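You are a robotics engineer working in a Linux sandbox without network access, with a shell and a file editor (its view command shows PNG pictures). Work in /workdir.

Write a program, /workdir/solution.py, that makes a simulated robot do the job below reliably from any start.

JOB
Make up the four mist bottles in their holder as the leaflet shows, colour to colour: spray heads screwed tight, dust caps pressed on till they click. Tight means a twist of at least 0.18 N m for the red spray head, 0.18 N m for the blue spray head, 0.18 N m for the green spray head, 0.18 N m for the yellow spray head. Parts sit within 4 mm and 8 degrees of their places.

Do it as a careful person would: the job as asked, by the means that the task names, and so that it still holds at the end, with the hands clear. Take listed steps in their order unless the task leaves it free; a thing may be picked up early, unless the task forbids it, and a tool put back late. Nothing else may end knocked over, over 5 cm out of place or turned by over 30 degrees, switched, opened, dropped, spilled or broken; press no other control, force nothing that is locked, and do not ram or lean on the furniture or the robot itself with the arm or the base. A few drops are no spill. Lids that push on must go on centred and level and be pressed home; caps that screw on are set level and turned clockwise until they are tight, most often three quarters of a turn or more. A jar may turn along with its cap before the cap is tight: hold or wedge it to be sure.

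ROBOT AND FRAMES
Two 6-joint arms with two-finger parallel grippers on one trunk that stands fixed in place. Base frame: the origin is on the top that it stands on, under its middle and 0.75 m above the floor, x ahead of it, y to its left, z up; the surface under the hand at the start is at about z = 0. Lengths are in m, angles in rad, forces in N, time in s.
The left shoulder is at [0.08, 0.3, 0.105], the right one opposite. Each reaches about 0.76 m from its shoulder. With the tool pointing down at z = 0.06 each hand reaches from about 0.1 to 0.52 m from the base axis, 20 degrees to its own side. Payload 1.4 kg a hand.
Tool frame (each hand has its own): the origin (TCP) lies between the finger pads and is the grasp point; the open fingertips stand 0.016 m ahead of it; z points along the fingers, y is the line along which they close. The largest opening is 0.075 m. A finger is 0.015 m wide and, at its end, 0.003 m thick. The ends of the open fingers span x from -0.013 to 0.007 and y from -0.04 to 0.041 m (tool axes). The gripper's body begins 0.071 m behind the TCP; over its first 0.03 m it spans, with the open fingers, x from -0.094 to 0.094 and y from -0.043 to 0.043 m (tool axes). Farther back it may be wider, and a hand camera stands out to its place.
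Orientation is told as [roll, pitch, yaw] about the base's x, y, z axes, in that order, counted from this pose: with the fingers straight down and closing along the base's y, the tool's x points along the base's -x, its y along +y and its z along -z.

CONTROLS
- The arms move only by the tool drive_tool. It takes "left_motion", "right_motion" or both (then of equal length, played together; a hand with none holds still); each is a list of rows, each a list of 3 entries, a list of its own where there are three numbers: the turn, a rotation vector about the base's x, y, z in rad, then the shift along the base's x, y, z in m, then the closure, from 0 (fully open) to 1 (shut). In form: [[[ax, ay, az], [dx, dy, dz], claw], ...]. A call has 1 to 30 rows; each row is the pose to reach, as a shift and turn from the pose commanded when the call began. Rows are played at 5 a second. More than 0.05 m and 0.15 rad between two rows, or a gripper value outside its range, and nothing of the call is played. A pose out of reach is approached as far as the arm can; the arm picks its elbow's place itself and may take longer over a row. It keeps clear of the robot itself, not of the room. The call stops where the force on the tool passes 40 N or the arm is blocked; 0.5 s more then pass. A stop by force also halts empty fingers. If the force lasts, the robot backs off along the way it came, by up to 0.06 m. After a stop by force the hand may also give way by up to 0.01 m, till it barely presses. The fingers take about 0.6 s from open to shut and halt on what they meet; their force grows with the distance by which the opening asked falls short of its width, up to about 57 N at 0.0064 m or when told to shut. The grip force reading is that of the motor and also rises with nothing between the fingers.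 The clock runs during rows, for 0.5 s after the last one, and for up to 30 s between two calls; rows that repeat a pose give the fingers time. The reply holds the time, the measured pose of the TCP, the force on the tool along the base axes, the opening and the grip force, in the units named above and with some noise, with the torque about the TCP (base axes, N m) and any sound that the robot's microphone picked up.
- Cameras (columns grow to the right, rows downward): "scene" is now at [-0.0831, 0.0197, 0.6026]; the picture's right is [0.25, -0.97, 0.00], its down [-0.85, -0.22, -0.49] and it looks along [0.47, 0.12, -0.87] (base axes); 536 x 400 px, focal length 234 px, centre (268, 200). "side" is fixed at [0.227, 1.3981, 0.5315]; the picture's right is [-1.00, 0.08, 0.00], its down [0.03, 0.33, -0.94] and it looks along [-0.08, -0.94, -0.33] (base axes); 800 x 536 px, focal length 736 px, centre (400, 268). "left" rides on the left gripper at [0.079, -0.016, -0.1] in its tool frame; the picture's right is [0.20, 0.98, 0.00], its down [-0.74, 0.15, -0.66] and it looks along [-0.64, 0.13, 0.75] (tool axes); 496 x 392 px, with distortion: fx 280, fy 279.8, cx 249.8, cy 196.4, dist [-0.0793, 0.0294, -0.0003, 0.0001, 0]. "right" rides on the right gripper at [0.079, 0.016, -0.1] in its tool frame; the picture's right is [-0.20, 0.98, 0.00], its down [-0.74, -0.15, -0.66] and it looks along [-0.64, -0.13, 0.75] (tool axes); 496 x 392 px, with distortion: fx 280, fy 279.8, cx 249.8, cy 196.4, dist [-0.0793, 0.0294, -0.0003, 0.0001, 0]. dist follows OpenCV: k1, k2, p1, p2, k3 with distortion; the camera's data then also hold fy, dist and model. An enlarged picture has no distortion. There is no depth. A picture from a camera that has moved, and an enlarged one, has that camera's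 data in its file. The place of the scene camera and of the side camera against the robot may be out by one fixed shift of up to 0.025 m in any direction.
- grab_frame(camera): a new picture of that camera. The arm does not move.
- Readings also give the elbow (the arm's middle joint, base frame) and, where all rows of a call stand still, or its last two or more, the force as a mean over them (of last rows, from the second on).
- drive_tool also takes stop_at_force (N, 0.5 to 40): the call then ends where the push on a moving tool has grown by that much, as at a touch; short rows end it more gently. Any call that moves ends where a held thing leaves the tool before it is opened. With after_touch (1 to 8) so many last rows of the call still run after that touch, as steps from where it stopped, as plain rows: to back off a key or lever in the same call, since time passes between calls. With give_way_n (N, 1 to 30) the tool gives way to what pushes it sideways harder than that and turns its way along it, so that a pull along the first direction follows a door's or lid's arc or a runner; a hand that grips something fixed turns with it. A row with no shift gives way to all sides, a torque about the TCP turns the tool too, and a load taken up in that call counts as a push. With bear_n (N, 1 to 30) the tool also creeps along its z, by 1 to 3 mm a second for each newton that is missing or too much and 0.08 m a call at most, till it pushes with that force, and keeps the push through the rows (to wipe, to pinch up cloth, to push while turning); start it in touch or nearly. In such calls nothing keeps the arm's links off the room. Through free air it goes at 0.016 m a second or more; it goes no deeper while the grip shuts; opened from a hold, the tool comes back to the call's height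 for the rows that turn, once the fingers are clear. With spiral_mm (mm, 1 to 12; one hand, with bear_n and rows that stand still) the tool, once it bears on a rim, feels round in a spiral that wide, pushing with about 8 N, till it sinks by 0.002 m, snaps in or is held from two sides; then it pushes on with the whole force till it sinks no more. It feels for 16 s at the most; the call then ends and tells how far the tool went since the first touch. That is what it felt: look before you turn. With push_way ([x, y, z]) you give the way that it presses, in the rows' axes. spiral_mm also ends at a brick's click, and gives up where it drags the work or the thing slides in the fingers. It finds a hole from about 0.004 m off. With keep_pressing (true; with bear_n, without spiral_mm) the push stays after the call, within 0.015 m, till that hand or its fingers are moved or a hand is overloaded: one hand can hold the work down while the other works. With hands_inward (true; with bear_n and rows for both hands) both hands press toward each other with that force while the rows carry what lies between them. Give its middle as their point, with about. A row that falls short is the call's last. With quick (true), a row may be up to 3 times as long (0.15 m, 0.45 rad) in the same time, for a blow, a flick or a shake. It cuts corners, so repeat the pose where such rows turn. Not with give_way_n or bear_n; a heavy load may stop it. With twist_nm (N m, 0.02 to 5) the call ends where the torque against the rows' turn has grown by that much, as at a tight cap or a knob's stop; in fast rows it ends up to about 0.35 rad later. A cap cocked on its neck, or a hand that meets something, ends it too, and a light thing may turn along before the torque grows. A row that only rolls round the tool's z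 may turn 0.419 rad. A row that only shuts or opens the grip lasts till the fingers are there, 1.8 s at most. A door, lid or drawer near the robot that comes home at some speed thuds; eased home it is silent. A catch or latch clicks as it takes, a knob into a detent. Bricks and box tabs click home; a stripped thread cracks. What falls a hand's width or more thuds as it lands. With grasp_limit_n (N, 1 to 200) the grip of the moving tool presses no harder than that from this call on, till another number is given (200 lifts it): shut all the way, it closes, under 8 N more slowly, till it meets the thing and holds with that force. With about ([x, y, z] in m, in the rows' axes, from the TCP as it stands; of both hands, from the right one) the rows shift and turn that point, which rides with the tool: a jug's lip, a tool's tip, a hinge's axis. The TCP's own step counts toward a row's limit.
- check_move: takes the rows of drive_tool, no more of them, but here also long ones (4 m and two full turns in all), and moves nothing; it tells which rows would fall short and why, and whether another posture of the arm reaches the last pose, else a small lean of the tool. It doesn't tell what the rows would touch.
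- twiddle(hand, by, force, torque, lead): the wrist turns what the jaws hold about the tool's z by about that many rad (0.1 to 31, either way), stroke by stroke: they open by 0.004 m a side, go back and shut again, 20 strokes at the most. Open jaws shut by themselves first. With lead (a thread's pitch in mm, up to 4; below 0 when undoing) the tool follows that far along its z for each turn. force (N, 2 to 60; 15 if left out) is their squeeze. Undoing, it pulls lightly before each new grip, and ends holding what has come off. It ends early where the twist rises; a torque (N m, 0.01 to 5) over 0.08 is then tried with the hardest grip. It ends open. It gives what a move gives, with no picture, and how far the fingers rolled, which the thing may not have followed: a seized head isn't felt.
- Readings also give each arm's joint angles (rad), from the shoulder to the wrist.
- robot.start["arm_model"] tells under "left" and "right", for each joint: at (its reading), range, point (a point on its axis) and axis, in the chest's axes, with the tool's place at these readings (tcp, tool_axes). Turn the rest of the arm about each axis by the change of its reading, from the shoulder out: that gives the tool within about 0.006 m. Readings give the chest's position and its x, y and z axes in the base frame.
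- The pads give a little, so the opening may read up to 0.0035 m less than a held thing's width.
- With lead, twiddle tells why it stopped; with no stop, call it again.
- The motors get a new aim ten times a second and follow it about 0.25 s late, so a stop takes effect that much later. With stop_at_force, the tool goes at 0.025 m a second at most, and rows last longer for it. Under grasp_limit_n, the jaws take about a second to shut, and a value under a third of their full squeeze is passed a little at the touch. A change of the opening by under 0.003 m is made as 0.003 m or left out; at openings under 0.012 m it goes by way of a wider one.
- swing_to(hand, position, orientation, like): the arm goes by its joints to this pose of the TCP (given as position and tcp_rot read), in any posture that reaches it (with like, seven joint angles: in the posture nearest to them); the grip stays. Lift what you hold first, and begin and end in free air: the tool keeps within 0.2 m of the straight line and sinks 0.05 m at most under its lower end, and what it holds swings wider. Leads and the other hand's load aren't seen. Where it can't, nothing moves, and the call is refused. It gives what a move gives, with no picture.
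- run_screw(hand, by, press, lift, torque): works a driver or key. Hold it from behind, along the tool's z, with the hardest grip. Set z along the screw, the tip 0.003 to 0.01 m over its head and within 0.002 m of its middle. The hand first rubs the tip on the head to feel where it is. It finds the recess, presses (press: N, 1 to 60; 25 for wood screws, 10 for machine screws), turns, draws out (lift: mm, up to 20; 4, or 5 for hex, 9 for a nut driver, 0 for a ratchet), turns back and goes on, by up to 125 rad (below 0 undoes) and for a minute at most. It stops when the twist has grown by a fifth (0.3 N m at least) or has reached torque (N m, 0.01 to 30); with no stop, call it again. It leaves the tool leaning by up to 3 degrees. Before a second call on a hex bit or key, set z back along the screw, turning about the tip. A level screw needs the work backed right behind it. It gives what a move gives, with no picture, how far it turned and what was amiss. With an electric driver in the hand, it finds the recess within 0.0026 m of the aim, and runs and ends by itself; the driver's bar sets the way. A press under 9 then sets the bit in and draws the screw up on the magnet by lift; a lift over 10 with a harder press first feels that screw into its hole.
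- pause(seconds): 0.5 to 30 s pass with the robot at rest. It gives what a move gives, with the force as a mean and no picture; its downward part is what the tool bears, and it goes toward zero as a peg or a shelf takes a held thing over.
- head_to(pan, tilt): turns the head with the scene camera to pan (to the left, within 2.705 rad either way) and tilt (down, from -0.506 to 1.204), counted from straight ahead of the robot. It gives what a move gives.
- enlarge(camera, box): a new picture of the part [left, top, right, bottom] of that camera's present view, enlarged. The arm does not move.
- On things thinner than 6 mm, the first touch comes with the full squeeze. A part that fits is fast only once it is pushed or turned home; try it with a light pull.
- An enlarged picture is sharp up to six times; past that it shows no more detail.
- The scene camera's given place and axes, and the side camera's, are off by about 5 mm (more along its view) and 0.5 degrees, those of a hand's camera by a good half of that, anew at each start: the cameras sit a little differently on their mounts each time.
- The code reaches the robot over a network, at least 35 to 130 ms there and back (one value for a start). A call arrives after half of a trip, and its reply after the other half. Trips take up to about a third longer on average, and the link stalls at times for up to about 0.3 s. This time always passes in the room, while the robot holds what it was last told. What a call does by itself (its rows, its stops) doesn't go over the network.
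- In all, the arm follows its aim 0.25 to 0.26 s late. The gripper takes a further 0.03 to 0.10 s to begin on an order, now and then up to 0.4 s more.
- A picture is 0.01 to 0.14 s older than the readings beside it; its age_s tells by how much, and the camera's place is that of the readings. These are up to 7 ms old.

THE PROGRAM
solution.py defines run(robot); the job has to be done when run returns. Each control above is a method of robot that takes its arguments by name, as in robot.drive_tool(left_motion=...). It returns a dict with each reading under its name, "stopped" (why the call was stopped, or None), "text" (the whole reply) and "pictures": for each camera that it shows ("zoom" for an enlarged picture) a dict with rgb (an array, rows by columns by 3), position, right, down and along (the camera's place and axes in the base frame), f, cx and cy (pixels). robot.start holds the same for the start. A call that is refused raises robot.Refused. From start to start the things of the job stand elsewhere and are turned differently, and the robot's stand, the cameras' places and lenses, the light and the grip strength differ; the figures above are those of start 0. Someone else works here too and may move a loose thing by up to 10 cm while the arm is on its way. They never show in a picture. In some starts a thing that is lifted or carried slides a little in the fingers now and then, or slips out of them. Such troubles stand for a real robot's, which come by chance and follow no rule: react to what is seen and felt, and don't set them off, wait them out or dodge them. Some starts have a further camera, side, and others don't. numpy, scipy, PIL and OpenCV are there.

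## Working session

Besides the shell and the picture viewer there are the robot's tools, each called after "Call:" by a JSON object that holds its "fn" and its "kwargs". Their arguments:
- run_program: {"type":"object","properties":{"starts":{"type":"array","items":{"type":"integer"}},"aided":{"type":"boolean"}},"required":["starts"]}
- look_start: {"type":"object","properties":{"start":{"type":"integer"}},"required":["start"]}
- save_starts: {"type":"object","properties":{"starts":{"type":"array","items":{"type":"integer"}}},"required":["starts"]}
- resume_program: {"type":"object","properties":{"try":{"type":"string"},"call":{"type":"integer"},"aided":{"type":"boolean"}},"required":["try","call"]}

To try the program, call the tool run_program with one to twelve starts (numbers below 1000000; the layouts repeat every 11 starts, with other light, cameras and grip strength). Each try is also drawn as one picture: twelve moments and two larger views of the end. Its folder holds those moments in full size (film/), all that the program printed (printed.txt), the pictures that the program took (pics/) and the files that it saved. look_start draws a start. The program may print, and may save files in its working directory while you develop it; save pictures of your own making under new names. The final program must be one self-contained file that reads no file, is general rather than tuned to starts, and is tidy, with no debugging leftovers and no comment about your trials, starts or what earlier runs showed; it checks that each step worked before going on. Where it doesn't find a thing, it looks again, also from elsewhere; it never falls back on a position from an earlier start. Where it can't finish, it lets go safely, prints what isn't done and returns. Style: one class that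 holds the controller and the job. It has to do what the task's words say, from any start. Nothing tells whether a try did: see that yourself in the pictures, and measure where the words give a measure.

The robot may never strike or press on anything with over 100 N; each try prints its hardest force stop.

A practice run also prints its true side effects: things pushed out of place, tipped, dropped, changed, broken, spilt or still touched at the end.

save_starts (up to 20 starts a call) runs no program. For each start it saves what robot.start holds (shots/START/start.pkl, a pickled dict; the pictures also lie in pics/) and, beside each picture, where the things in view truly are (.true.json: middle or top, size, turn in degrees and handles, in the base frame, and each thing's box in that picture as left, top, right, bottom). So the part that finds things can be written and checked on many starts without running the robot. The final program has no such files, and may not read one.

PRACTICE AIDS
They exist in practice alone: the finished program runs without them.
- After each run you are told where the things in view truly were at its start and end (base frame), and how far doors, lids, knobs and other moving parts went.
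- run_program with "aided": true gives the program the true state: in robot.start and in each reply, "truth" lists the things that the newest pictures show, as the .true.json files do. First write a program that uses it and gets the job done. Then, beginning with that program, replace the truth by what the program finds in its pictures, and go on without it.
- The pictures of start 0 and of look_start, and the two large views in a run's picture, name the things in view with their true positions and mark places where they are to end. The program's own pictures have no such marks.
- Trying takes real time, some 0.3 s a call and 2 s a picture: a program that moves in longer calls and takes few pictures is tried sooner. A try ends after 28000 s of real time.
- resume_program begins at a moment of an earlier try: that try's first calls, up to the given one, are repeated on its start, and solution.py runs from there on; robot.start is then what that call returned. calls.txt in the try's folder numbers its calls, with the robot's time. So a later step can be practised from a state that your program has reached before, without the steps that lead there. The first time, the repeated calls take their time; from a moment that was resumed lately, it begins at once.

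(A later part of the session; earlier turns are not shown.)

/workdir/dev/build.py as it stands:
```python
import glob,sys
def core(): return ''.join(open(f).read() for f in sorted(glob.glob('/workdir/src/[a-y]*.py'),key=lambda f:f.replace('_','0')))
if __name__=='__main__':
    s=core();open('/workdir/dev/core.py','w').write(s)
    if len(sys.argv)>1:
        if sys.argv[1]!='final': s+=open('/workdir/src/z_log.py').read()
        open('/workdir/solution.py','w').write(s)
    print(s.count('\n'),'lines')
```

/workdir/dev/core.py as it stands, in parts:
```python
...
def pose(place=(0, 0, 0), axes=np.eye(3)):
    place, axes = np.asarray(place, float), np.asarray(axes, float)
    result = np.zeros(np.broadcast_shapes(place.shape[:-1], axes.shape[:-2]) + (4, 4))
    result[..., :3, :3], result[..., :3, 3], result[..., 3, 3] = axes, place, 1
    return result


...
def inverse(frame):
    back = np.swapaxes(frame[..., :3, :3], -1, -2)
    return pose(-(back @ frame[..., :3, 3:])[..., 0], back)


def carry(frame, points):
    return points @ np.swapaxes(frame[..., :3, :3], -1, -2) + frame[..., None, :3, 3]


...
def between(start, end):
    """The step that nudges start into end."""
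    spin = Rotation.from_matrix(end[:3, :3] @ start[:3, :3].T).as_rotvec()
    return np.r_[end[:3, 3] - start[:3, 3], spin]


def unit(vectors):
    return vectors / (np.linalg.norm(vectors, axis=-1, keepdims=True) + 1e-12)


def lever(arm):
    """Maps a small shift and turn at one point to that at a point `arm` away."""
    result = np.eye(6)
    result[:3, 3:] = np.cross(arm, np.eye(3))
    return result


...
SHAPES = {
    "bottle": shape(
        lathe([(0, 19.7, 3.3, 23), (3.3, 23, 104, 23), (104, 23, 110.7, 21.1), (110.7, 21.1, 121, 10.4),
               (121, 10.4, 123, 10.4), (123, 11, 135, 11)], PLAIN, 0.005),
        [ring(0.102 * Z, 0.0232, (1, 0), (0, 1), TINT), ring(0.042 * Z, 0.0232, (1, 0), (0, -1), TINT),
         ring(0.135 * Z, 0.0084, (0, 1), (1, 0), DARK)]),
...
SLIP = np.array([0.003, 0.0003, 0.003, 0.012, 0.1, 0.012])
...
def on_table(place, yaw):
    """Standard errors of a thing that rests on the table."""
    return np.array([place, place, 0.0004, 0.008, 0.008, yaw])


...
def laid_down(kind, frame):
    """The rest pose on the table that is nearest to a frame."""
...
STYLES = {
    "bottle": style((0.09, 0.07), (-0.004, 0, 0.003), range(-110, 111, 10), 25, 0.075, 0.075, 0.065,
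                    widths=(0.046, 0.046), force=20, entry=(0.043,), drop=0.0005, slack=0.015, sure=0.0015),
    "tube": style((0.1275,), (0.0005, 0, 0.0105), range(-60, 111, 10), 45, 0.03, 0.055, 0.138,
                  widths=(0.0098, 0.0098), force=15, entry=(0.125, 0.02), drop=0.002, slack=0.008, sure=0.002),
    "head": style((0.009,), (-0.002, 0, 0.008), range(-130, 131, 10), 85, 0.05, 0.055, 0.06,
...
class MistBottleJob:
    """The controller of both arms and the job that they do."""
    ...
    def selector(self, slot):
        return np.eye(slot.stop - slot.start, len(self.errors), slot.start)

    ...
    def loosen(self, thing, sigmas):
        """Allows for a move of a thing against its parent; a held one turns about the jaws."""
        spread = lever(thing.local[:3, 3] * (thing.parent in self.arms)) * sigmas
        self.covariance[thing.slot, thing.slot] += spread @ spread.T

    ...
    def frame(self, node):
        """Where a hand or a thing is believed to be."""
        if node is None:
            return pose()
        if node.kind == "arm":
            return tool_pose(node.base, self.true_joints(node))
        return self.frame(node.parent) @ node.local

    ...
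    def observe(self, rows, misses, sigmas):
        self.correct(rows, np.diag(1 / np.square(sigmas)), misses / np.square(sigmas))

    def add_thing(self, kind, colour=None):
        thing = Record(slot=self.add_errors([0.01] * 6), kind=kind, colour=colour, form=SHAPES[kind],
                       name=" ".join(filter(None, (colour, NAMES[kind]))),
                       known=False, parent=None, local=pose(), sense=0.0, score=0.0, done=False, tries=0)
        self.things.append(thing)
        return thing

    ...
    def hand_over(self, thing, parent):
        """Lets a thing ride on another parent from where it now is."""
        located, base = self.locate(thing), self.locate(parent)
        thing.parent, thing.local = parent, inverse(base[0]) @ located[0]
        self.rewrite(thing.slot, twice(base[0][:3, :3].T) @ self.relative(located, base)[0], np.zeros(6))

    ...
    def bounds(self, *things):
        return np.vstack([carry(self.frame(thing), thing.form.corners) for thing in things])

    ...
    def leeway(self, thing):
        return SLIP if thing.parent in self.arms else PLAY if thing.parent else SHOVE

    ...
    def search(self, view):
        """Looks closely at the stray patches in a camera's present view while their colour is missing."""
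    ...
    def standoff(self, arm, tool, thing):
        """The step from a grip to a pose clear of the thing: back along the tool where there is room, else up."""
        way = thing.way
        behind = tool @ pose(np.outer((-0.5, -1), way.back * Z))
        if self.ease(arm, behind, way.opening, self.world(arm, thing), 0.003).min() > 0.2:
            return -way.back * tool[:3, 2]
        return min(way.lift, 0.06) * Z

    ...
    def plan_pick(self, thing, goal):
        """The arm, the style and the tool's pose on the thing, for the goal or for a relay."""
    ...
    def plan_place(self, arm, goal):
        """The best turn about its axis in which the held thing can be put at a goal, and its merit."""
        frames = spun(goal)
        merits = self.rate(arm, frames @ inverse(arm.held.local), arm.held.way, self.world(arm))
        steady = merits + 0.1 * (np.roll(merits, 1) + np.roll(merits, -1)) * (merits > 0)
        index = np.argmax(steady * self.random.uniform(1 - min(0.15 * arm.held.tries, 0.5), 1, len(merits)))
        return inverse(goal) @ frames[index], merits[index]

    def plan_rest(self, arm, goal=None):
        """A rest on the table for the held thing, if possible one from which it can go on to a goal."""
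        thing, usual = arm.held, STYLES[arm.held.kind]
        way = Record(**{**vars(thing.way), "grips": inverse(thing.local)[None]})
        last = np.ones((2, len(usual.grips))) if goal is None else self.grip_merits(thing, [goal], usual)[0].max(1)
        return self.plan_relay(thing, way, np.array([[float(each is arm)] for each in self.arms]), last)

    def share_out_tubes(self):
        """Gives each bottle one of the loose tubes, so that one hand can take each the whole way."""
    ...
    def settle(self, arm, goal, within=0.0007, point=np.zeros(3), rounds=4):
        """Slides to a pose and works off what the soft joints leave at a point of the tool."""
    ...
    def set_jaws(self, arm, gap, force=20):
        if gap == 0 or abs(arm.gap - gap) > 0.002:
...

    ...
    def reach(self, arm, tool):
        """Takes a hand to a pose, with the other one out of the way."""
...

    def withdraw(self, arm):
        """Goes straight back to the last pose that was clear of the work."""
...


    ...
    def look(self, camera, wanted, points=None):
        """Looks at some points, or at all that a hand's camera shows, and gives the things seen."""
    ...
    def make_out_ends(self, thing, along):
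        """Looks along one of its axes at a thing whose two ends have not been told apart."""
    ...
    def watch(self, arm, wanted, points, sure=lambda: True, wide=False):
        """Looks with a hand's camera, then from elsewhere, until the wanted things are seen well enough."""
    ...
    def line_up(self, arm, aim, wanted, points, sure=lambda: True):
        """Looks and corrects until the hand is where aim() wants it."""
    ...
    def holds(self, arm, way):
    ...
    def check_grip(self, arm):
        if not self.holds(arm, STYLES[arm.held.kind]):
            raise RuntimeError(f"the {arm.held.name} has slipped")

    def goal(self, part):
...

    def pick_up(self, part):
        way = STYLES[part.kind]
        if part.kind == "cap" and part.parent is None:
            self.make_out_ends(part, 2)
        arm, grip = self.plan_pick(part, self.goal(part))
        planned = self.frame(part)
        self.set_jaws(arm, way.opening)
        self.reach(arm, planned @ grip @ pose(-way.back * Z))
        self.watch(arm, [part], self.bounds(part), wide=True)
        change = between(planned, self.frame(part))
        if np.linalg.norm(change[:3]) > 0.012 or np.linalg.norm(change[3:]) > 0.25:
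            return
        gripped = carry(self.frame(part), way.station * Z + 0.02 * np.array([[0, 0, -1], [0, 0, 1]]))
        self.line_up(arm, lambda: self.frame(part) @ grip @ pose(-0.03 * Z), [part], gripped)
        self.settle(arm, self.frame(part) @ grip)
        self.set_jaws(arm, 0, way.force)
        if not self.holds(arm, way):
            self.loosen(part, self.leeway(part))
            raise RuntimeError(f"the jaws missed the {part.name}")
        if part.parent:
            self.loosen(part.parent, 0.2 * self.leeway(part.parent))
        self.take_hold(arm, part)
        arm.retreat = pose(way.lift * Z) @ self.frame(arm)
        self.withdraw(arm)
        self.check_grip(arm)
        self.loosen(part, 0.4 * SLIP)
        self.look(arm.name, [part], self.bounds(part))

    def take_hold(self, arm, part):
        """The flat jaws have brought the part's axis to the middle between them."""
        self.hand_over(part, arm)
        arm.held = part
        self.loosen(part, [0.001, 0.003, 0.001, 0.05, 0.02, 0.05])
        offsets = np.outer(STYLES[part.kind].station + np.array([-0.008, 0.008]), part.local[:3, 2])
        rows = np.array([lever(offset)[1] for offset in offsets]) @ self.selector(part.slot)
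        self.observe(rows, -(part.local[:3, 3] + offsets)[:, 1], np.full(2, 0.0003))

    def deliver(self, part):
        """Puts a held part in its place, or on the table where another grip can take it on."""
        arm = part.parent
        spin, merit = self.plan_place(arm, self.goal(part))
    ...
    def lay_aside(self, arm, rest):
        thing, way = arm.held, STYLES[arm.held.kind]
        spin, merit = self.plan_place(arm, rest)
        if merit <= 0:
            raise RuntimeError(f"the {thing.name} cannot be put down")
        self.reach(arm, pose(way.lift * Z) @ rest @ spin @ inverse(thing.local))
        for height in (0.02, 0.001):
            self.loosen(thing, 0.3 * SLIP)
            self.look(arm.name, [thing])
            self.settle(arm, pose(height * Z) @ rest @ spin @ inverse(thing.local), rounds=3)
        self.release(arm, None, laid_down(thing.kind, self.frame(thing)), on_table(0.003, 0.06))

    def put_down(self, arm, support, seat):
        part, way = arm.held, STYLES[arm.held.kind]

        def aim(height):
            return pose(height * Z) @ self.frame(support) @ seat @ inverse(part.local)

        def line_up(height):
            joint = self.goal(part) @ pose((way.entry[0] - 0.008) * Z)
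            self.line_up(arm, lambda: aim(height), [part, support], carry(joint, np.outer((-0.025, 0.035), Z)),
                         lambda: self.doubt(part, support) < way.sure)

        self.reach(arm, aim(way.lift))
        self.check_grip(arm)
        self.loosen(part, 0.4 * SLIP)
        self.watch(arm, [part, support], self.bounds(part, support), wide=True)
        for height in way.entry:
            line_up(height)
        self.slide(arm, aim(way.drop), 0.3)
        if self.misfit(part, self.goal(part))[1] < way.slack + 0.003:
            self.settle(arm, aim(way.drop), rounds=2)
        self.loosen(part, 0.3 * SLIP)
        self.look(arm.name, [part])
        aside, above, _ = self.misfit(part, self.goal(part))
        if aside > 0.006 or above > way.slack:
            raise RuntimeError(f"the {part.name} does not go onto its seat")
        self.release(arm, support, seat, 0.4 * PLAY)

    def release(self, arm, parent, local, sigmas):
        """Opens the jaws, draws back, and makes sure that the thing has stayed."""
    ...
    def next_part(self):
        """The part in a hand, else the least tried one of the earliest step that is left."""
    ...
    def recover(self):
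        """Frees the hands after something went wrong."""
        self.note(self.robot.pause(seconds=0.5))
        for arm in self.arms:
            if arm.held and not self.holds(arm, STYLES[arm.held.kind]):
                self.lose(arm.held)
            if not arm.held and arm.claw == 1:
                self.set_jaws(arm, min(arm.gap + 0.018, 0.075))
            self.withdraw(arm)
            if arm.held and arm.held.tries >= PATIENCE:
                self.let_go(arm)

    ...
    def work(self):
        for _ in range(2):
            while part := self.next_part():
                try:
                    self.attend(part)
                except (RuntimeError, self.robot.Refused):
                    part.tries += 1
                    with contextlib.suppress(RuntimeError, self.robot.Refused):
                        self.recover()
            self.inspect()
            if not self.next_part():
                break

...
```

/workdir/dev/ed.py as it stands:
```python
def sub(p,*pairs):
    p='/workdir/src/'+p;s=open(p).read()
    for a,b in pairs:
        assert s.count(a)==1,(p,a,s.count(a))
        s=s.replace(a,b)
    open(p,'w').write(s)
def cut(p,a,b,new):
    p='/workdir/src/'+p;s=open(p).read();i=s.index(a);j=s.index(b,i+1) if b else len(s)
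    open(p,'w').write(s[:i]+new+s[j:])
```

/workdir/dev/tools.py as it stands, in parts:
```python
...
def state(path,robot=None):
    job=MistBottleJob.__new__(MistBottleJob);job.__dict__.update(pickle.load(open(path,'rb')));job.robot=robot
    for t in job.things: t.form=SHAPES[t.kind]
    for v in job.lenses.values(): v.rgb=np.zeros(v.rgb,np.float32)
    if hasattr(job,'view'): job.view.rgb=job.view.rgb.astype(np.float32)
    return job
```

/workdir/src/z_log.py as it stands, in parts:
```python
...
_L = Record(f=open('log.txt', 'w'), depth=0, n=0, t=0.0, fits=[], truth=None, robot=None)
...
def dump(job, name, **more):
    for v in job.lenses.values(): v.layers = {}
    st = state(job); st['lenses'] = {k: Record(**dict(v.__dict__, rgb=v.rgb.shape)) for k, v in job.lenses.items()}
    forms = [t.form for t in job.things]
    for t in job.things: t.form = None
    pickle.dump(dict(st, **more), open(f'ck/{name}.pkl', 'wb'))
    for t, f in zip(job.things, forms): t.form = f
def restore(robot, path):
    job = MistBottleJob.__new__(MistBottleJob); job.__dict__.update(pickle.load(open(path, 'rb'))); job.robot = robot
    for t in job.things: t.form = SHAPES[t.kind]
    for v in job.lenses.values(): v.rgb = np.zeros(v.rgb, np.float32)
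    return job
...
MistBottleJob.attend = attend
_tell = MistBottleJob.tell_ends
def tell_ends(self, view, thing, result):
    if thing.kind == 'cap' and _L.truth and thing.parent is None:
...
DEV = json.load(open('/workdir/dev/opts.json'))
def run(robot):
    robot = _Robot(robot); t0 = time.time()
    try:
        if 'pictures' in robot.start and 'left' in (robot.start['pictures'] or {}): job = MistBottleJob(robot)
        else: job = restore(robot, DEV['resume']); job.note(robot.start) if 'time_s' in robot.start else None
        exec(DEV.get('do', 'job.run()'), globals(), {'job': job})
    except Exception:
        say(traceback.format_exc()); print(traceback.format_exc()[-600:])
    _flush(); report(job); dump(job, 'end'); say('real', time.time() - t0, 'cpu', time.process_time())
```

```bash
cd /workdir/dev; export PYTHONPATH=$PYTHONPATH:/workdir/dev:/workdir; cat > /tmp/e.py <<'EOF'
from ed import *
cut('h_ops.py','    def pick_up(','    def put_down','''    def pick_up(self, part):
        if part.kind == "cap" and part.parent is None:
            self.make_out_ends(part, 2)
        arm, part.way, grip = self.plan_pick(part, self.goal(part))
        planned, way = self.frame(part), part.way
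        off = self.standoff(arm, planned @ grip, part)
        self.set_jaws(arm, way.opening)
        self.reach(arm, pose(off) @ planned @ grip)
        self.watch(arm, [part], self.bounds(part), wide=True)
        change = between(planned, self.frame(part))
        if np.linalg.norm(change[:3]) > 0.012 or np.linalg.norm(change[3:]) > 0.25:
            return
        gripped = carry(self.frame(part), way.centred.mean(0) + np.outer((-0.02, 0.02), Z))
        self.line_up(arm, lambda: pose(0.03 * unit(off)) @ self.frame(part) @ grip, [part], gripped)
        self.settle(arm, self.frame(part) @ grip)
        self.set_jaws(arm, 0, way.force)
        if not self.holds(arm, way):
            self.loosen(part, self.leeway(part))
            raise RuntimeError(f"the jaws missed the {part.name}")
        if part.parent:
            self.loosen(part.parent, 0.2 * self.leeway(part.parent))
        self.take_hold(arm, part)
        arm.retreat = pose(way.lift * Z) @ self.frame(arm)
        self.withdraw(arm)
        self.check_grip(arm)
        self.loosen(part, 0.4 * SLIP)
        self.look(arm.name, [part], self.bounds(part))

    def take_hold(self, arm, part):
        """The flat jaws have brought the part to the middle between them."""
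        self.hand_over(part, arm)
        arm.held, offsets = part, part.way.centred @ part.local[:3, :3].T
        self.loosen(part, [0.001, 0.003, 0.001, 0.05, 0.02, 0.05 if len(offsets) > 1 else 0.3])
        rows = np.array([lever(offset)[1] for offset in offsets]) @ self.selector(part.slot)
        self.observe(rows, -(part.local[:3, 3] + offsets)[:, 1], np.full(len(rows), 0.0006 * len(rows) ** -1.0 + 0.002 * (len(rows) == 1)))

    def deliver(self, part):
        """Puts a held part in its place, or on the table where another grip can take it on."""
        arm = part.parent
        spin, merit = self.plan_place(arm, self.goal(part)) if part.way is STYLES[part.kind] else (None, 0)
        if merit < 0.1 or part.tries % 3 == 2:
            rest = self.plan_rest(arm, self.goal(part))
            if rest.merit > (merit + 0.05 if merit < 0.1 else 0.1):
                part.tries += part.tries % 3 == 2
                return self.lay_aside(arm, rest.frame)
        if merit <= 0:
            raise RuntimeError(f"the {part.name} cannot be brought to its place")
        return self.put_down(arm, part.support, part.seat @ spin)

    def lay_aside(self, arm, rest):
        thing = arm.held
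        spin, merit = self.plan_place(arm, rest)
        if merit <= 0:
            raise RuntimeError(f"the {thing.name} cannot be put down")
        self.reach(arm, pose(thing.way.lift * Z) @ rest @ spin @ inverse(thing.local))
        for height in (0.02, 0.001):
            self.loosen(thing, 0.3 * SLIP)
            self.look(arm.name, [thing])
            self.settle(arm, pose(height * Z) @ rest @ spin @ inverse(thing.local), rounds=3)
        self.release(arm, None, laid_down(thing.kind, self.frame(thing)), on_table(0.003, 0.06))

''')
sub('h_ops.py',
("np.full(len(rows), 0.0006 * len(rows) ** -1.0 + 0.002 * (len(rows) == 1)))","np.full(len(rows), 0.0003 if len(rows) > 1 else 0.002))"),
("        if not self.holds(arm, STYLES[arm.held.kind]):","        if not self.holds(arm, arm.held.way):"),
("arm.held and not self.holds(arm, STYLES[arm.held.kind])","arm.held and not self.holds(arm, arm.held.way)"),
("        part, way = arm.held, STYLES[arm.held.kind]\n","        part, way = arm.held, arm.held.way\n"),
('''        thing, way = arm.held, STYLES[arm.held.kind]
        self.set_jaws(arm, way.opening)
        arm.held, arm.retreat = None, self.frame(arm) @ pose(-way.back * Z)
''','''        thing = arm.held
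        self.set_jaws(arm, thing.way.opening)
        arm.held = None
        arm.retreat = pose(self.standoff(arm, self.frame(arm), thing)) @ self.frame(arm)
'''),
('''            while part := self.next_part():
                try:
''','''            while part := self.next_part():
                if part.kind == "tube" and part.parent is self.rack:
                    self.share_out_tubes()
                    part = self.next_part()
                try:
'''))
sub('c_est.py',("known=False, parent=None, local=pose(), sense","known=False, parent=None, local=pose(), way=None, sense"))
sub('z_log.py',
("    for t in job.things: t.form = None\n","    for t in job.things: t.form = None\n    for t in job.things: t.usual = getattr(t, 'way', None) is STYLES.get(t.kind)\n"),
("    for t in job.things: t.form = SHAPES[t.kind]\n","    for t in job.things:\n        t.form = SHAPES[t.kind]\n        if getattr(t, 'usual', True): t.way = STYLES.get(t.kind)\n    job.stacks = list(map(list, job.stacks))\n"))
EOF
python /tmp/e.py; echo '{"do":"job.run()"}' > opts.json; python build.py dev; sed -i 's/    for t in job.things: t.form=SHAPES\[t.kind\]/    for t in job.things:\n        t.form=SHAPES[t.kind]\n        if getattr(t,"usual",True): t.way=STYLES.get(t.kind)\n    job.stacks=list(map(list,job.stacks))/' tools.py; python -m pyflakes core.py 2>&1 | head
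```

```text
2112 lines
python3.13: No module named pyflakes
```

```bash
cd /workdir/dev; export PYTHONPATH=$PYTHONPATH:/workdir/dev:/workdir; cat > /tmp/e.py <<'EOF'
from ed import *
sub('z_log.py',("_tell = MistBottleJob.tell_ends\n","""_recover = MistBottleJob.recover
def recover(self):
    _L.fails = getattr(_L, 'fails', 0) + 1
    if _L.fails > DEV.get('maxfail', 99): raise OSError('enough')
    return _recover(self)
MistBottleJob.recover = recover
_tell = MistBottleJob.tell_ends
"""))
EOF
python /tmp/e.py; echo '{"do":"job.run()","maxfail":3}' > opts.json; python build.py dev
```

```text
2118 lines
```

Call:
{"fn": "run_program", "kwargs": {"starts": [66,67,68], "aided": true}}

```text
start 66: the program ran to its end; ended at 695 s after 526 calls; force stops 0; side effects: mist tube is still touched; picture: runs/027_start66/film.png
truly, at the start (base frame, m): bottle holder middle [0.321, 0.141, 0.02], turned -90.0 degrees; red mist bottle middle [0.12, 0.133, 0.068], turned -8.0 degrees; dip tube middle [0.404, -0.169, 0.077], turned -65.0 degrees; blue mist bottle middle [0.16, 0.603, 0.068], turned 49.0 degrees; dip tube middle [0.425, -0.212, 0.077], turned -65.0 degrees; green mist bottle middle [0.121, 0.4, 0.068], turned -137.0 degrees; dip tube middle [0.445, -0.256, 0.077], turned -65.0 degrees; yellow mist bottle middle [0.209, 0.262, 0.068], turned 36.0 degrees; dip tube middle [0.465, -0.299, 0.077], turned -65.0 degrees; red spray head middle [0.423, -0.023, 0.013], turned 131.0 degrees; red dust cap middle [0.244, -0.393, 0.012], turned 89.0 degrees; blue spray head middle [0.143, -0.389, 0.013], turned -119.0 degrees; blue dust cap middle [0.319, -0.331, 0.012], turned -140.0 degrees; green spray head middle [0.194, 0.025, 0.013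], turned -9.0 degrees; green dust cap middle [0.26, -0.063, 0.012], turned 169.0 degrees; yellow spray head middle [0.161, -0.124, 0.013], turned 70.0 degrees
truly, at the end (base frame, m): bottle holder middle [0.326, 0.132, 0.021], turned -91.0 degrees; red mist bottle middle [0.32, 0.247, 0.077], turned 21.0 degrees; dip tube middle [0.405, -0.169, 0.077], turned -65.0 degrees; blue mist bottle middle [0.329, 0.17, 0.074], turned -65.0 degrees; dip tube middle [0.335, 0.102, 0.121], turned -49.0 degrees; green mist bottle middle [0.341, 0.103, 0.075], turned 127.0 degrees; dip tube middle [0.33, 0.17, 0.091], turned -14.0 degrees; yellow mist bottle middle [0.327, 0.019, 0.074], turned 16.0 degrees; dip tube middle [0.315, 0.247, 0.094], turned -54.0 degrees; red spray head middle [0.423, -0.023, 0.013], turned 131.0 degrees; red dust cap middle [0.244, -0.393, 0.012], turned 89.0 degrees; blue spray head middle [0.143, -0.389, 0.013], turned -119.0 degrees; blue dust cap middle [0.319, -0.331, 0.012], turned -140.0 degrees; green spray head middle [0.194, 0.025, 0.013], turned -9.0 degrees; green dust cap middle [0.26, -0.063, 0.012], turned 169.0 degrees; yellow spray head middle [0.161, -0.124, 0.013], turned 70.0 degrees
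ception occurred:

Traceback (most recent call last):
  File "solution.py", line 2115, in run
    exec(DEV.get('do', 'job.run()'), globals(), {'job': job})
    ~~~~^^^^^^^^^^^^^^^^^^^^^^^^^^^^^^^^^^^^^^^^^^^^^^^^^^^^^
  File "<string>", line 1, in <module>
  File "solution.py", line 1944, in run
    self.work()
    ~~~~~~~~~^^
  File "solution.py", line 1936, in work
    self.recover()
    ~~~~~~~~~~~~^^
  File "solution.py", line 2086, in recover
    if _L.fails > DEV.get('maxfail', 99): raise OSError('enough')
                                          ^^^^^^^^^^^^^^^^^^^^^^^
OSError: enough

start 67: the program ran to its end; ended at 609 s after 492 calls; force stops 0; side effects: mist tube is still touched; picture: runs/027_start67/film.png
truly, at the start (base frame, m): bottle holder middle [0.282, -0.167, 0.02], turned 10.0 degrees; red mist bottle middle [0.159, -0.062, 0.068], turned -15.0 degrees; dip tube middle [0.369, -0.389, 0.077], turned -87.0 degrees; blue mist bottle middle [0.251, 0.257, 0.068], turned 1.0 degrees; dip tube middle [0.372, -0.437, 0.077], turned -87.0 degrees; green mist bottle middle [0.378, 0.07, 0.068], turned 14.0 degrees; dip tube middle [0.375, -0.485, 0.077], turned -87.0 degrees; yellow mist bottle middle [0.247, 0.167, 0.068], turned 8.0 degrees; dip tube middle [0.378, -0.533, 0.077], turned -87.0 degrees; red spray head middle [0.281, -0.479, 0.013], turned 87.0 degrees; red dust cap middle [0.281, -0.546, 0.012], turned 173.0 degrees; blue spray head middle [0.077, -0.587, 0.013], turned -102.0 degrees; blue dust cap middle [0.272, -0.65, 0.012], turned -162.0 degrees; green spray head middle [0.236, -0.294, 0.013], turned -119.0 degrees; green dust cap middle [0.229, -0.383, 0.012], turned -112.0 degrees; yellow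 spray head middle [0.498, -0.497, 0.013], turned -48.0 degrees
truly, at the end (base frame, m): bottle holder middle [0.282, -0.168, 0.02], turned 11.0 degrees; red mist bottle middle [0.169, -0.19, 0.073], turned 31.0 degrees; dip tube middle [0.245, -0.177, 0.09], turned -64.0 degrees; blue mist bottle middle [0.244, -0.177, 0.073], turned -29.0 degrees; dip tube middle [0.169, -0.191, 0.09], turned -132.0 degrees; green mist bottle middle [0.328, -0.152, 0.075], turned -45.0 degrees; dip tube middle [0.316, -0.159, 0.115], turned -34.0 degrees; yellow mist bottle middle [0.395, -0.148, 0.073], turned -76.0 degrees; dip tube middle [0.377, -0.533, 0.077], turned -87.0 degrees; red spray head middle [0.281, -0.479, 0.013], turned 87.0 degrees; red dust cap middle [0.281, -0.546, 0.012], turned 173.0 degrees; blue spray head middle [0.077, -0.587, 0.013], turned -102.0 degrees; blue dust cap middle [0.272, -0.65, 0.012], turned -162.0 degrees; green spray head middle [0.236, -0.294, 0.013], turned -119.0 degrees; green dust cap middle [0.229, -0.383, 0.012], turned -112.0 degrees; yellow spray head middle [0.498, -0.497, 0.013], turned -48.0 degrees
ception occurred:

Traceback (most recent call last):
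  File "solution.py", line 2115, in run
    exec(DEV.get('do', 'job.run()'), globals(), {'job': job})
    ~~~~^^^^^^^^^^^^^^^^^^^^^^^^^^^^^^^^^^^^^^^^^^^^^^^^^^^^^
  File "<string>", line 1, in <module>
  File "solution.py", line 1944, in run
    self.work()
    ~~~~~~~~~^^
  File "solution.py", line 1936, in work
    self.recover()
    ~~~~~~~~~~~~^^
  File "solution.py", line 2086, in recover
    if _L.fails > DEV.get('maxfail', 99): raise OSError('enough')
                                          ^^^^^^^^^^^^^^^^^^^^^^^
OSError: enough

start 68: the program ran to its end; ended at 530 s after 366 calls; force stops 0; side effects: none; picture: runs/027_start68/film.png
truly, at the start (base frame, m): bottle holder middle [0.285, -0.228, 0.02], turned -85.0 degrees; red mist bottle middle [0.125, -0.094, 0.068], turned 108.0 degrees; dip tube middle [0.351, -0.504, 0.077], turned -93.0 degrees; blue mist bottle middle [0.246, 0.053, 0.068], turned -77.0 degrees; dip tube middle [0.348, -0.552, 0.077], turned -93.0 degrees; green mist bottle middle [0.082, 0.093, 0.068], turned -55.0 degrees; dip tube middle [0.346, -0.6, 0.077], turned -93.0 degrees; yellow mist bottle middle [0.129, 0.022, 0.023], turned 2.0 degrees; dip tube middle [0.343, -0.648, 0.077], turned -93.0 degrees; red spray head middle [0.428, -0.611, 0.013], turned -129.0 degrees; red dust cap middle [0.202, -0.399, 0.012], turned -11.0 degrees; blue spray head middle [0.195, -0.633, 0.013], turned 9.0 degrees; blue dust cap middle [0.142, -0.189, 0.012], turned 95.0 degrees; green spray head middle [0.359, -0.738, 0.013], turned 146.0 degrees; green dust cap middle [0.208, -0.536, 0.012], turned -168.0 degrees; yellow spray head middle [0.1, -0.441, 0.013], turned -132.0 degrees
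truly, at the end (base frame, m): bottle holder middle [0.288, -0.207, 0.02], turned -87.0 degrees; red mist bottle middle [0.28, -0.094, 0.073], turned 129.0 degrees; dip tube middle [0.202, 0.004, 0.007], turned -98.0 degrees; blue mist bottle middle [0.287, -0.169, 0.073], turned -123.0 degrees; dip tube middle [0.348, -0.552, 0.077], turned -93.0 degrees; green mist bottle middle [0.291, -0.246, 0.073], turned -87.0 degrees; dip tube middle [0.346, -0.6, 0.077], turned -93.0 degrees; yellow mist bottle middle [0.294, -0.32, 0.073], turned 52.0 degrees; dip tube middle [0.343, -0.648, 0.077], turned -93.0 degrees; red spray head middle [0.428, -0.611, 0.013], turned -129.0 degrees; red dust cap middle [0.202, -0.399, 0.012], turned -11.0 degrees; blue spray head middle [0.195, -0.633, 0.013], turned 9.0 degrees; blue dust cap middle [0.142, -0.189, 0.012], turned 95.0 degrees; green spray head middle [0.359, -0.738, 0.013], turned 146.0 degrees; green dust cap middle [0.208, -0.536, 0.012], turned -168.0 degrees; yellow spray head middle [0.1, -0.441, 0.013], turned -132.0 degrees
ception occurred:

Traceback (most recent call last):
  File "solution.py", line 2115, in run
    exec(DEV.get('do', 'job.run()'), globals(), {'job': job})
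    ~~~~^^^^^^^^^^^^^^^^^^^^^^^^^^^^^^^^^^^^^^^^^^^^^^^^^^^^^
  File "<string>", line 1, in <module>
  File "solution.py", line 1944, in run
    self.work()
    ~~~~~~~~~^^
  File "solution.py", line 1936, in work
    self.recover()
    ~~~~~~~~~~~~^^
  File "solution.py", line 2086, in recover
    if _L.fails > DEV.get('maxfail', 99): raise OSError('enough')
                                          ^^^^^^^^^^^^^^^^^^^^^^^
OSError: enough
```

```bash
cd /workdir/dev; sed -i 's/print(traceback.format_exc()\[-600:\])/print(traceback.format_exc()[-100:])/' ../src/z_log.py
cat > lg.py <<'EOF'
import sys,glob,re
s=sys.argv[1];d=sorted(glob.glob(f'/workdir/runs/{s}' if '_' in s else f'/workdir/runs/*_start{s}'))[-1];L=open(d+'/log.txt').read().split('\n')
if len(sys.argv)==2:
    print(d[14:])
    for l in L:
        if re.search(r'\] +(attend|!! attend|lay_aside|find |hunt|lose|>>|let_go|inspect|real|flip)|MISS',l): print(re.sub(r' +',' ',l)[:170])
else:
    a,b=map(int,sys.argv[2].split('-'));skip=re.compile(sys.argv[3]) if len(sys.argv)>3 else None;prev=''
    for l in L:
        m=re.match(r'\[(\d+) (\d+)s\] *(.*)',l)
        if m and a<=int(m[1])<=b and not re.match(r'settle|set_jaws|doubt|misfit|line_up|plan_p|\*',m[3]) and not(skip and skip.search(l)):
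            print(m[1],re.sub(r' +',' ',m[3]).replace(' cpu 0.0','').replace('[ ','[').replace('. ',' ').replace(' ]',']')[:190])
EOF
for s in 66 67 68; do python lg.py $s; done
```

```text
027_start66
[10 15s] flip bottle holder
[36 63s] flip green dust cap
[60 120s] hunt [red mist bottle,blue mist bottle,green mist bottle,yellow mist bottle,red spray head,blue spray head,green spray head,yellow spray head,red dust cap,blue 
[60 120s] attend red mist bottle
[123 194s] attend blue mist bottle
[143 223s] flip green dust cap
[156 237s] attend green mist bottle
[167 258s] >> left hand out of reach, approached as far as the arm can: row 2 (row 2: the arm would meet the robot's body; short by 0.007 m and 0.0 rad)
[168 259s] >> left hand out of reach, approached as far as the arm can: row 1 (row 1: the arm would meet the robot's body; short by 0.008 m and 0.0 rad)
[169 260s] >> left hand out of reach, approached as far as the arm can: row 1 (row 1: the arm would meet the robot's body; short by 0.009 m and 0.0 rad)
[170 260s] >> left hand out of reach, approached as far as the arm can: row 1 (row 1: the arm would meet the robot's body; short by 0.009 m and 0.0 rad)
[173 264s] lay_aside left [260. 480. 0.]
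[218 319s] attend yellow mist bottle
[246 358s] see#246 right f262 0.3s rhe:0.94/2 ~ho:0.60/3 rbo:0.82/5 bbo:0.86/1 gbo:0.88/2 ybo:0.81/1 ~ho+:0.45/2 ~ho++:0.17/5 | ybo E[2.1 0.4 1.8] 1d ho E[ 3.9 0.9 -2.7] 
[252 364s] see#252 right f799 0.2s ~ho:0.24/1 gbo:0.88/3 ybo:0.70/4 ~ho+:0.58/3 ~ho++:0.19/10 | ybo E[1.6 1.1 1.9] 3d ho E[ 5.6 2.7 -4.4] 2d MISS
[262 373s] attend dip tube
[281 403s] see#281 right f262 0.0s tu:0.88/0 | tu E[-1.6 0.3 -4.1] 1d rbo E[ 4.8 5.9 -2.4] 1d MISS
[282 403s] see#282 scene f818 0.1s ~ho:0.65/11 | rbo E[ 4.8 5.9 -2.4] 1d MISS
[289 415s] see#289 right f465 0.1s tu:0.81/1 | tu E[ 2.4 0.5 -0.7] 0d rbo E[0.8 3.3 1.9] 0d MISS
[290 415s] see#290 scene f1515 0.1s | rbo E[0.8 3.3 1.9] 0d MISS
[317 442s] !! attend RuntimeError('the dip tube does not go onto its seat')
[319 446s] attend dip tube
[323 455s] !! attend RuntimeError('the right arm fell short')
[324 456s] attend dip tube
[324 456s] lay_aside right [ 176.6 -535.7 2. ]
[358 505s] see#358 right f262 0.0s tu:0.92/0 | tu E[ 2.6 2.3 -1.5] 2d rbo E[-2.8 13.6 -1.3] 1d MISS
[359 505s] see#359 scene f824 0.1s | rbo E[-2.8 13.6 -1.3] 1d MISS
[366 517s] see#366 right f455 0.1s tu:0.91/0 | tu E[ 5.3 0.4 -2.4] 1d rbo E[0.9 4. 2.6] 0d MISS
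[367 517s] see#367 scene f1528 0.1s | rbo E[0.9 4. 2.6] 0d MISS
[394 544s] attend dip tube
[415 578s] see#415 right f262 0.1s tu:0.79/0 | tu E[-0.4 -1.9 -0.5] 1d bbo E[-1.6 13. -0.9] 0d MISS
[421 583s] see#421 right f485 0.1s tu:0.78/1 | tu E[2.2 0. 2.2] 1d bbo E[1.4 2.6 0.8] 1d MISS
[439 601s] attend dip tube
[458 626s] see#458 right f262 0.1s tu:0.88/0 | tu E[6.4 3.6 0.5] 6d gbo E[ 6.4 9.1 -0.2] 1d MISS
[463 630s] see#463 right f485 0.1s tu:0.83/0 | tu E[8.7 2.6 1.5] 5d gbo E[ 3.7 1.7 -0.9] 1d MISS
[469 634s] see#469 right f499 0.1s tu:0.85/0 | tu E[6.2 4.1 0.9] 5d gbo E[1.1 1.2 2. ] 1d MISS
[490 656s] !! attend RuntimeError('the dip tube does not go onto its seat')
[492 660s] attend dip tube
[495 663s] see#495 right f262 0.1s tu:0.72/9 | tu E[12.4 3.9 -5.6] 56d gbo E[0.8 0.1 1.3] 7d MISS
[500 668s] see#500 right f604 0.1s tu:0.74/6 | tu E[13.9 3.8 -3.6] 45d gbo E[2.3 1.4 1.4] 7d MISS
[508 677s] see#508 right f670 0.1s tu:0.77/3 | tu E[13.5 3.6 -5. ] 56d gbo E[1.8 1.1 1.4] 2d MISS
[527 695s] !! attend RuntimeError('the dip tube does not go onto its seat')
[527 695s] real 847.4297568798065 cpu 78.826770159
027_start67
[10 16s] flip bottle holder
[20 21s] flip green dust cap
[55 102s] hunt [red mist bottle,blue mist bottle,green mist bottle,yellow mist bottle,red spray head,blue spray head,green spray head,yellow spray head,red dust cap,blue 
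[97 143s] attend red mist bottle
[122 174s] !! attend RuntimeError('the red mist bottle does not go onto its seat')
[124 176s] attend red mist bottle
[138 189s] !! attend RuntimeError('the red mist bottle does not go onto its seat')
[140 192s] attend red mist bottle
[140 192s] lay_aside left [220. 560. 0.]
[187 248s] attend blue mist bottle
[223 291s] attend green mist bottle
[259 336s] attend yellow mist bottle
[288 369s] attend dip tube
[303 390s] lay_aside right [103.4 104.3 2. ]
[338 442s] see#338 left f262 0.1s tu:0.86/1 | tu E[-2. -0.8 0. ] 2d rbo E[-3. -2.7 -0. ] 0d MISS
[346 448s] see#346 left f472 0.1s tu:0.82/2 | tu E[-1.9 -1.7 2.5] 1d rbo E[-2.9 -3. 0.1] 0d MISS
[368 468s] attend dip tube
[388 499s] see#388 right f262 0.1s ~yhe:0.80/0 ybo:0.84/1 ra:0.94/1 tu:0.81/2 | tu E[-7.5 -3.3 1.2] 2d bbo E[-3. -1.4 0.3] 0d MISS
[392 502s] see#392 right f853 0.1s gbo:0.93/2 ybo:0.94/1 tu:0.94/0 | tu E[-2.4 -2.8 1. ] 1d bbo E[-2.7 -2.2 0.5] 0d MISS
[404 513s] attend dip tube
[426 541s] see#426 right f262 0.1s tu:0.84/0 | tu E[2.3 2.7 0.4] 5d gbo E[-1.1 -1.9 0.1] 0d MISS
[432 545s] see#432 right f483 0.1s tu:0.86/0 | tu E[3.7 2.3 0.5] 7d gbo E[-1.4 -1.9 0.2] 0d MISS
[456 570s] !! attend RuntimeError('the dip tube does not go onto its seat')
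[458 573s] attend dip tube
[461 579s] see#461 right f262 0.1s tu:0.60/4 | tu E[ 20.5 15.6 -13.3] 59d gbo E[ 2.6 -0.2 0.2] 28d MISS
[466 583s] see#466 right f620 0.1s tu:0.59/4 | tu E[ 21. 14.3 -12.3] 57d gbo E[-3.4 -1.9 2.5] 25d MISS
[493 609s] !! attend RuntimeError('the dip tube does not go onto its seat')
[493 609s] real 719.6063032150269 cpu 67.744650494
027_start68
[17 23s] flip red dust cap
[62 125s] hunt [red mist bottle,blue mist bottle,green mist bottle,yellow mist bottle,red spray head,blue spray head,green spray head,yellow spray head,red dust cap,blue 
[62 125s] attend red mist bottle
[91 162s] !! attend RuntimeError('the red mist bottle does not go onto its seat')
[93 166s] attend red mist bottle
[111 186s] attend blue mist bottle
[150 240s] attend green mist bottle
[182 284s] !! attend RuntimeError('the green mist bottle does not go onto its seat')
[184 287s] attend green mist bottle
[200 303s] attend yellow mist bottle
[226 344s] see#226 right f1268 0.1s ~ho:0.82/3 ybo:0.93/6 ~ho+:0.82/0 | ybo E[ 2.1 -1.4 2.4] 0d ho E[ 2.1 -0.2 -1.4] 0d MISS
[269 401s] attend dip tube
[289 432s] see#289 right f262 0.1s tu:0.86/0 | tu E[4.6 7. 1.4] 5d rbo E[ 1.4 3.2 -0.6] 0d MISS
[295 437s] see#295 right f485 0.1s tu:0.83/0 | tu E[5.2 5.4 0.4] 7d rbo E[1.1 2.5 0. ] 0d MISS
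[314 461s] !! attend RuntimeError('the dip tube does not go onto its seat')
[316 468s] attend dip tube
[320 478s] see#320 right f262 0.0s tu:0.92/7 | tu E[-0.8 2. 0.4] 8d rbo E[ 2.6 -5.5 -1.3] 12d MISS
[321 478s] see#321 scene f854 0.1s bca:0.96/0 | rbo E[ 2.6 -5.5 -1.3] 12d MISS
[328 489s] see#328 right f262 0.1s tu:0.94/0 | tu E[0.6 1.9 1.4] 21d rbo E[0.4 2.5 2.1] 7d MISS
[329 489s] see#329 scene f1380 0.1s | rbo E[0.4 2.5 2.1] 7d MISS
[340 501s] see#340 right f437 0.2s ~rbo:0.23/2 tu:0.79/4 ~rbo+:0.34/15 ~rbo++:0.38/1 | tu E[3.5 5.4 1.5] 23d rbo E[ -6.3 -15.6 2.2] 8d MISS
[341 501s] see#341 scene f1380 0.1s ~bbo:0.16/0 | rbo E[ -6.3 -15.6 2.2] 8d MISS
[364 528s] see#364 right f481 0.2s ~rbo:0.18/5 ~tu:0.35/3 ~tu+:0.36/1 ~tu++:0.46/8 | tu E[102.1 -82. 86.3] 104d MISS
[365 528s] see#365 scene f1377 0.1s | tu E[102.1 -82. 86.3] 104d MISS
[367 530s] see#367 left f503 0.5s ~ho:0.64/26 ~rbo:0.21/1 ~bbo:0.29/6 ~gbo:0.81/11 ~tu:0.43/2 ~tu+:0.49/4 ~tu++:0.35/11 | tu E[102.1 -82. 86.3] 104d MISS
[367 530s] lose dip tube
[367 530s] !! attend RuntimeError('the dip tube is not where it should be')
[367 530s] real 663.0523726940155 cpu 65.267000987
```

```bash
cd /workdir/dev; python lg.py 67 98-124; python lg.py 68 78-93; python ov.py 67:112-122 68:86-91
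```

```text
100 see#100 left f262 0.4s rhe:0.86/1 yhe:0.96/0 rca:0.99/1 bca:0.99/1 gca:0.99/0 ho:0.89/3 rbo:0.87/8 ra:0.98/1 tu:0.81/2 tu:0.70/0 tu:0.82/0 tu:0.83/0 | rbo E[-0.8 -0.7 -0.3] 0d 
104 left [0 1.8 -0] [0.1 0.1 0.3] F [-0.3, -1.2, 0.4]
105 see#105 left f621 0.2s yhe:0.96/2 bca:0.94/2 gca:0.91/0 ho:0.95/17 rbo:0.74/9 ra:0.99/3 tu:0.85/0 tu:0.78/1 tu:0.74/0 | rbo E[-0.6 -0.7 -0.2] 0d 
105 left [0 0.5 -0.3] [0 0.1 0.8] F [-0.3, -1.2, 0.4]
109 left [0 0.8 0.9] [0 0.2 0] F [-0.6, -0.2, -0.6]
110 gap 0.0444 15.6
112 see#112 left f272 0.3s ho:0.93/4 rbo:0.83/7 ~ra:0.93/0 tu:0.87/1 ~tu:0.78/0 | rbo E[-1.1 0.3 1.7] 1d 
112 deliver red mist bottle
112 -> [0 0 0.] 0.9984
112 put_down left bottle holder [-117 0 5.]
112 route left [-1.35, 0.6, 0.99, 1.03, -0.0, -0.04] 1 legs
114 see#114 left f262 0.3s yhe:0.83/0 ho:0.97/2 rbo:0.83/1 ra:0.95/1 tu:1.00/0 tu:0.93/2 | rbo E[-1.3 -0.1 2.9] 2d ho E[0.6 -1.9 -2] 1d 
115 left [0.1 -0.2 0.3] [-0.3 0.1 0.1] F [-0.1, -1.6, -0.4]
116 see#116 left f744 0.1s ho:0.84/2 rbo:0.68/4 | rbo E[-1.8 0.1 2.7] 0d ho E[0.7 -1.9 -1.9] 1d 
116 -> 0.0004909
120 left [-0.2 0 -0.5] [0.1 0.3 -0.2] F [-0.5, -1.5, 1.2]
121 -> 0.0008133 0.01979 0.02905
122 see#122 left f262 0.3s yhe:0.81/4 ~ho:0.41/37 rbo:0.85/1 ra:0.94/2 tu:0.56/5 tu:0.76/1 | rbo E[-1.1 -0.7 1.8] 2d 
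122 -> 0.001499 0.02059 0.01483
122 !! put_down RuntimeError('the red mist bottle does not go onto its seat')
122 !! deliver RuntimeError('the red mist bottle does not go onto its seat')
122 !! attend RuntimeError('the red mist bottle does not go onto its seat')
122 recover
124 attend red mist bottle
124 deliver red mist bottle
124 -> [0 0 0.] 0.9878
124 put_down left bottle holder [-117 0 5.]
124 route left [-1.37, 0.59, 1.0, 1.02, -0.09, -0.19] 1 legs
78 see#78 left f272 0.2s ho:0.98/3 rbo:0.76/1 tu:0.74/5 | rbo E[0.9 2.9 0.7] 0d 
78 deliver red mist bottle
78 -> [0 0 0.] 0.9987
78 put_down left bottle holder [-117 0 5.]
78 route left [-1.05, 0.51, 1.1, 1.02, 0.02, 0.02] 1 legs
80 see#80 left f262 0.3s bhe:0.95/3 ~ghe:0.76/3 yhe:0.94/1 rca:0.98/1 gca:0.97/0 yca:0.98/2 ho:0.86/1 rbo:0.85/0 ra:0.95/5 tu:0.76/1 tu:0.69/11 tu:0.90/3 | rbo E[1.3 2.7 1.1] 0d ho E[3 -1.2 -1.
84 left [0.3 0 0.9] [0.2 -0.1 -0.2] F [-2.7, 5.4, -3.0]
85 see#85 left f749 0.1s ho:0.92/2 rbo:0.74/5 | rbo E[1.4 3 1.2] 0d ho E[3 -1.2 -1.4] 1d 
85 -> 0.0005082
89 left [-1.2 0.2 0.1] [0.1 0.1 -0.2] F [-0.3, 4.8, -1.5]
90 -> 0.006978 0.02029 0.05423
91 see#91 left f262 0.5s rhe:0.94/1 bhe:0.89/1 ~ghe:0.88/1 rca:0.97/0 gca:0.91/1 yca:0.97/2 ~ho:0.26/1 rbo:0.62/6 ra:0.91/3 tu:0.89/1 tu:0.59/9 tu:0.96/4 | rbo E[2.6 1.1 -0.4] 3d 
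91 -> 0.006498 0.02058 0.009434
91 !! put_down RuntimeError('the red mist bottle does not go onto its seat')
91 !! deliver RuntimeError('the red mist bottle does not go onto its seat')
91 !! attend RuntimeError('the red mist bottle does not go onto its seat')
91 recover
93 attend red mist bottle
93 deliver red mist bottle
93 -> [0 0 0.] 0.988
93 put_down left bottle holder [-117 0 5.]
93 route left [-1.08, 0.44, 1.24, 0.91, -0.1, -0.17] 1 legs
```

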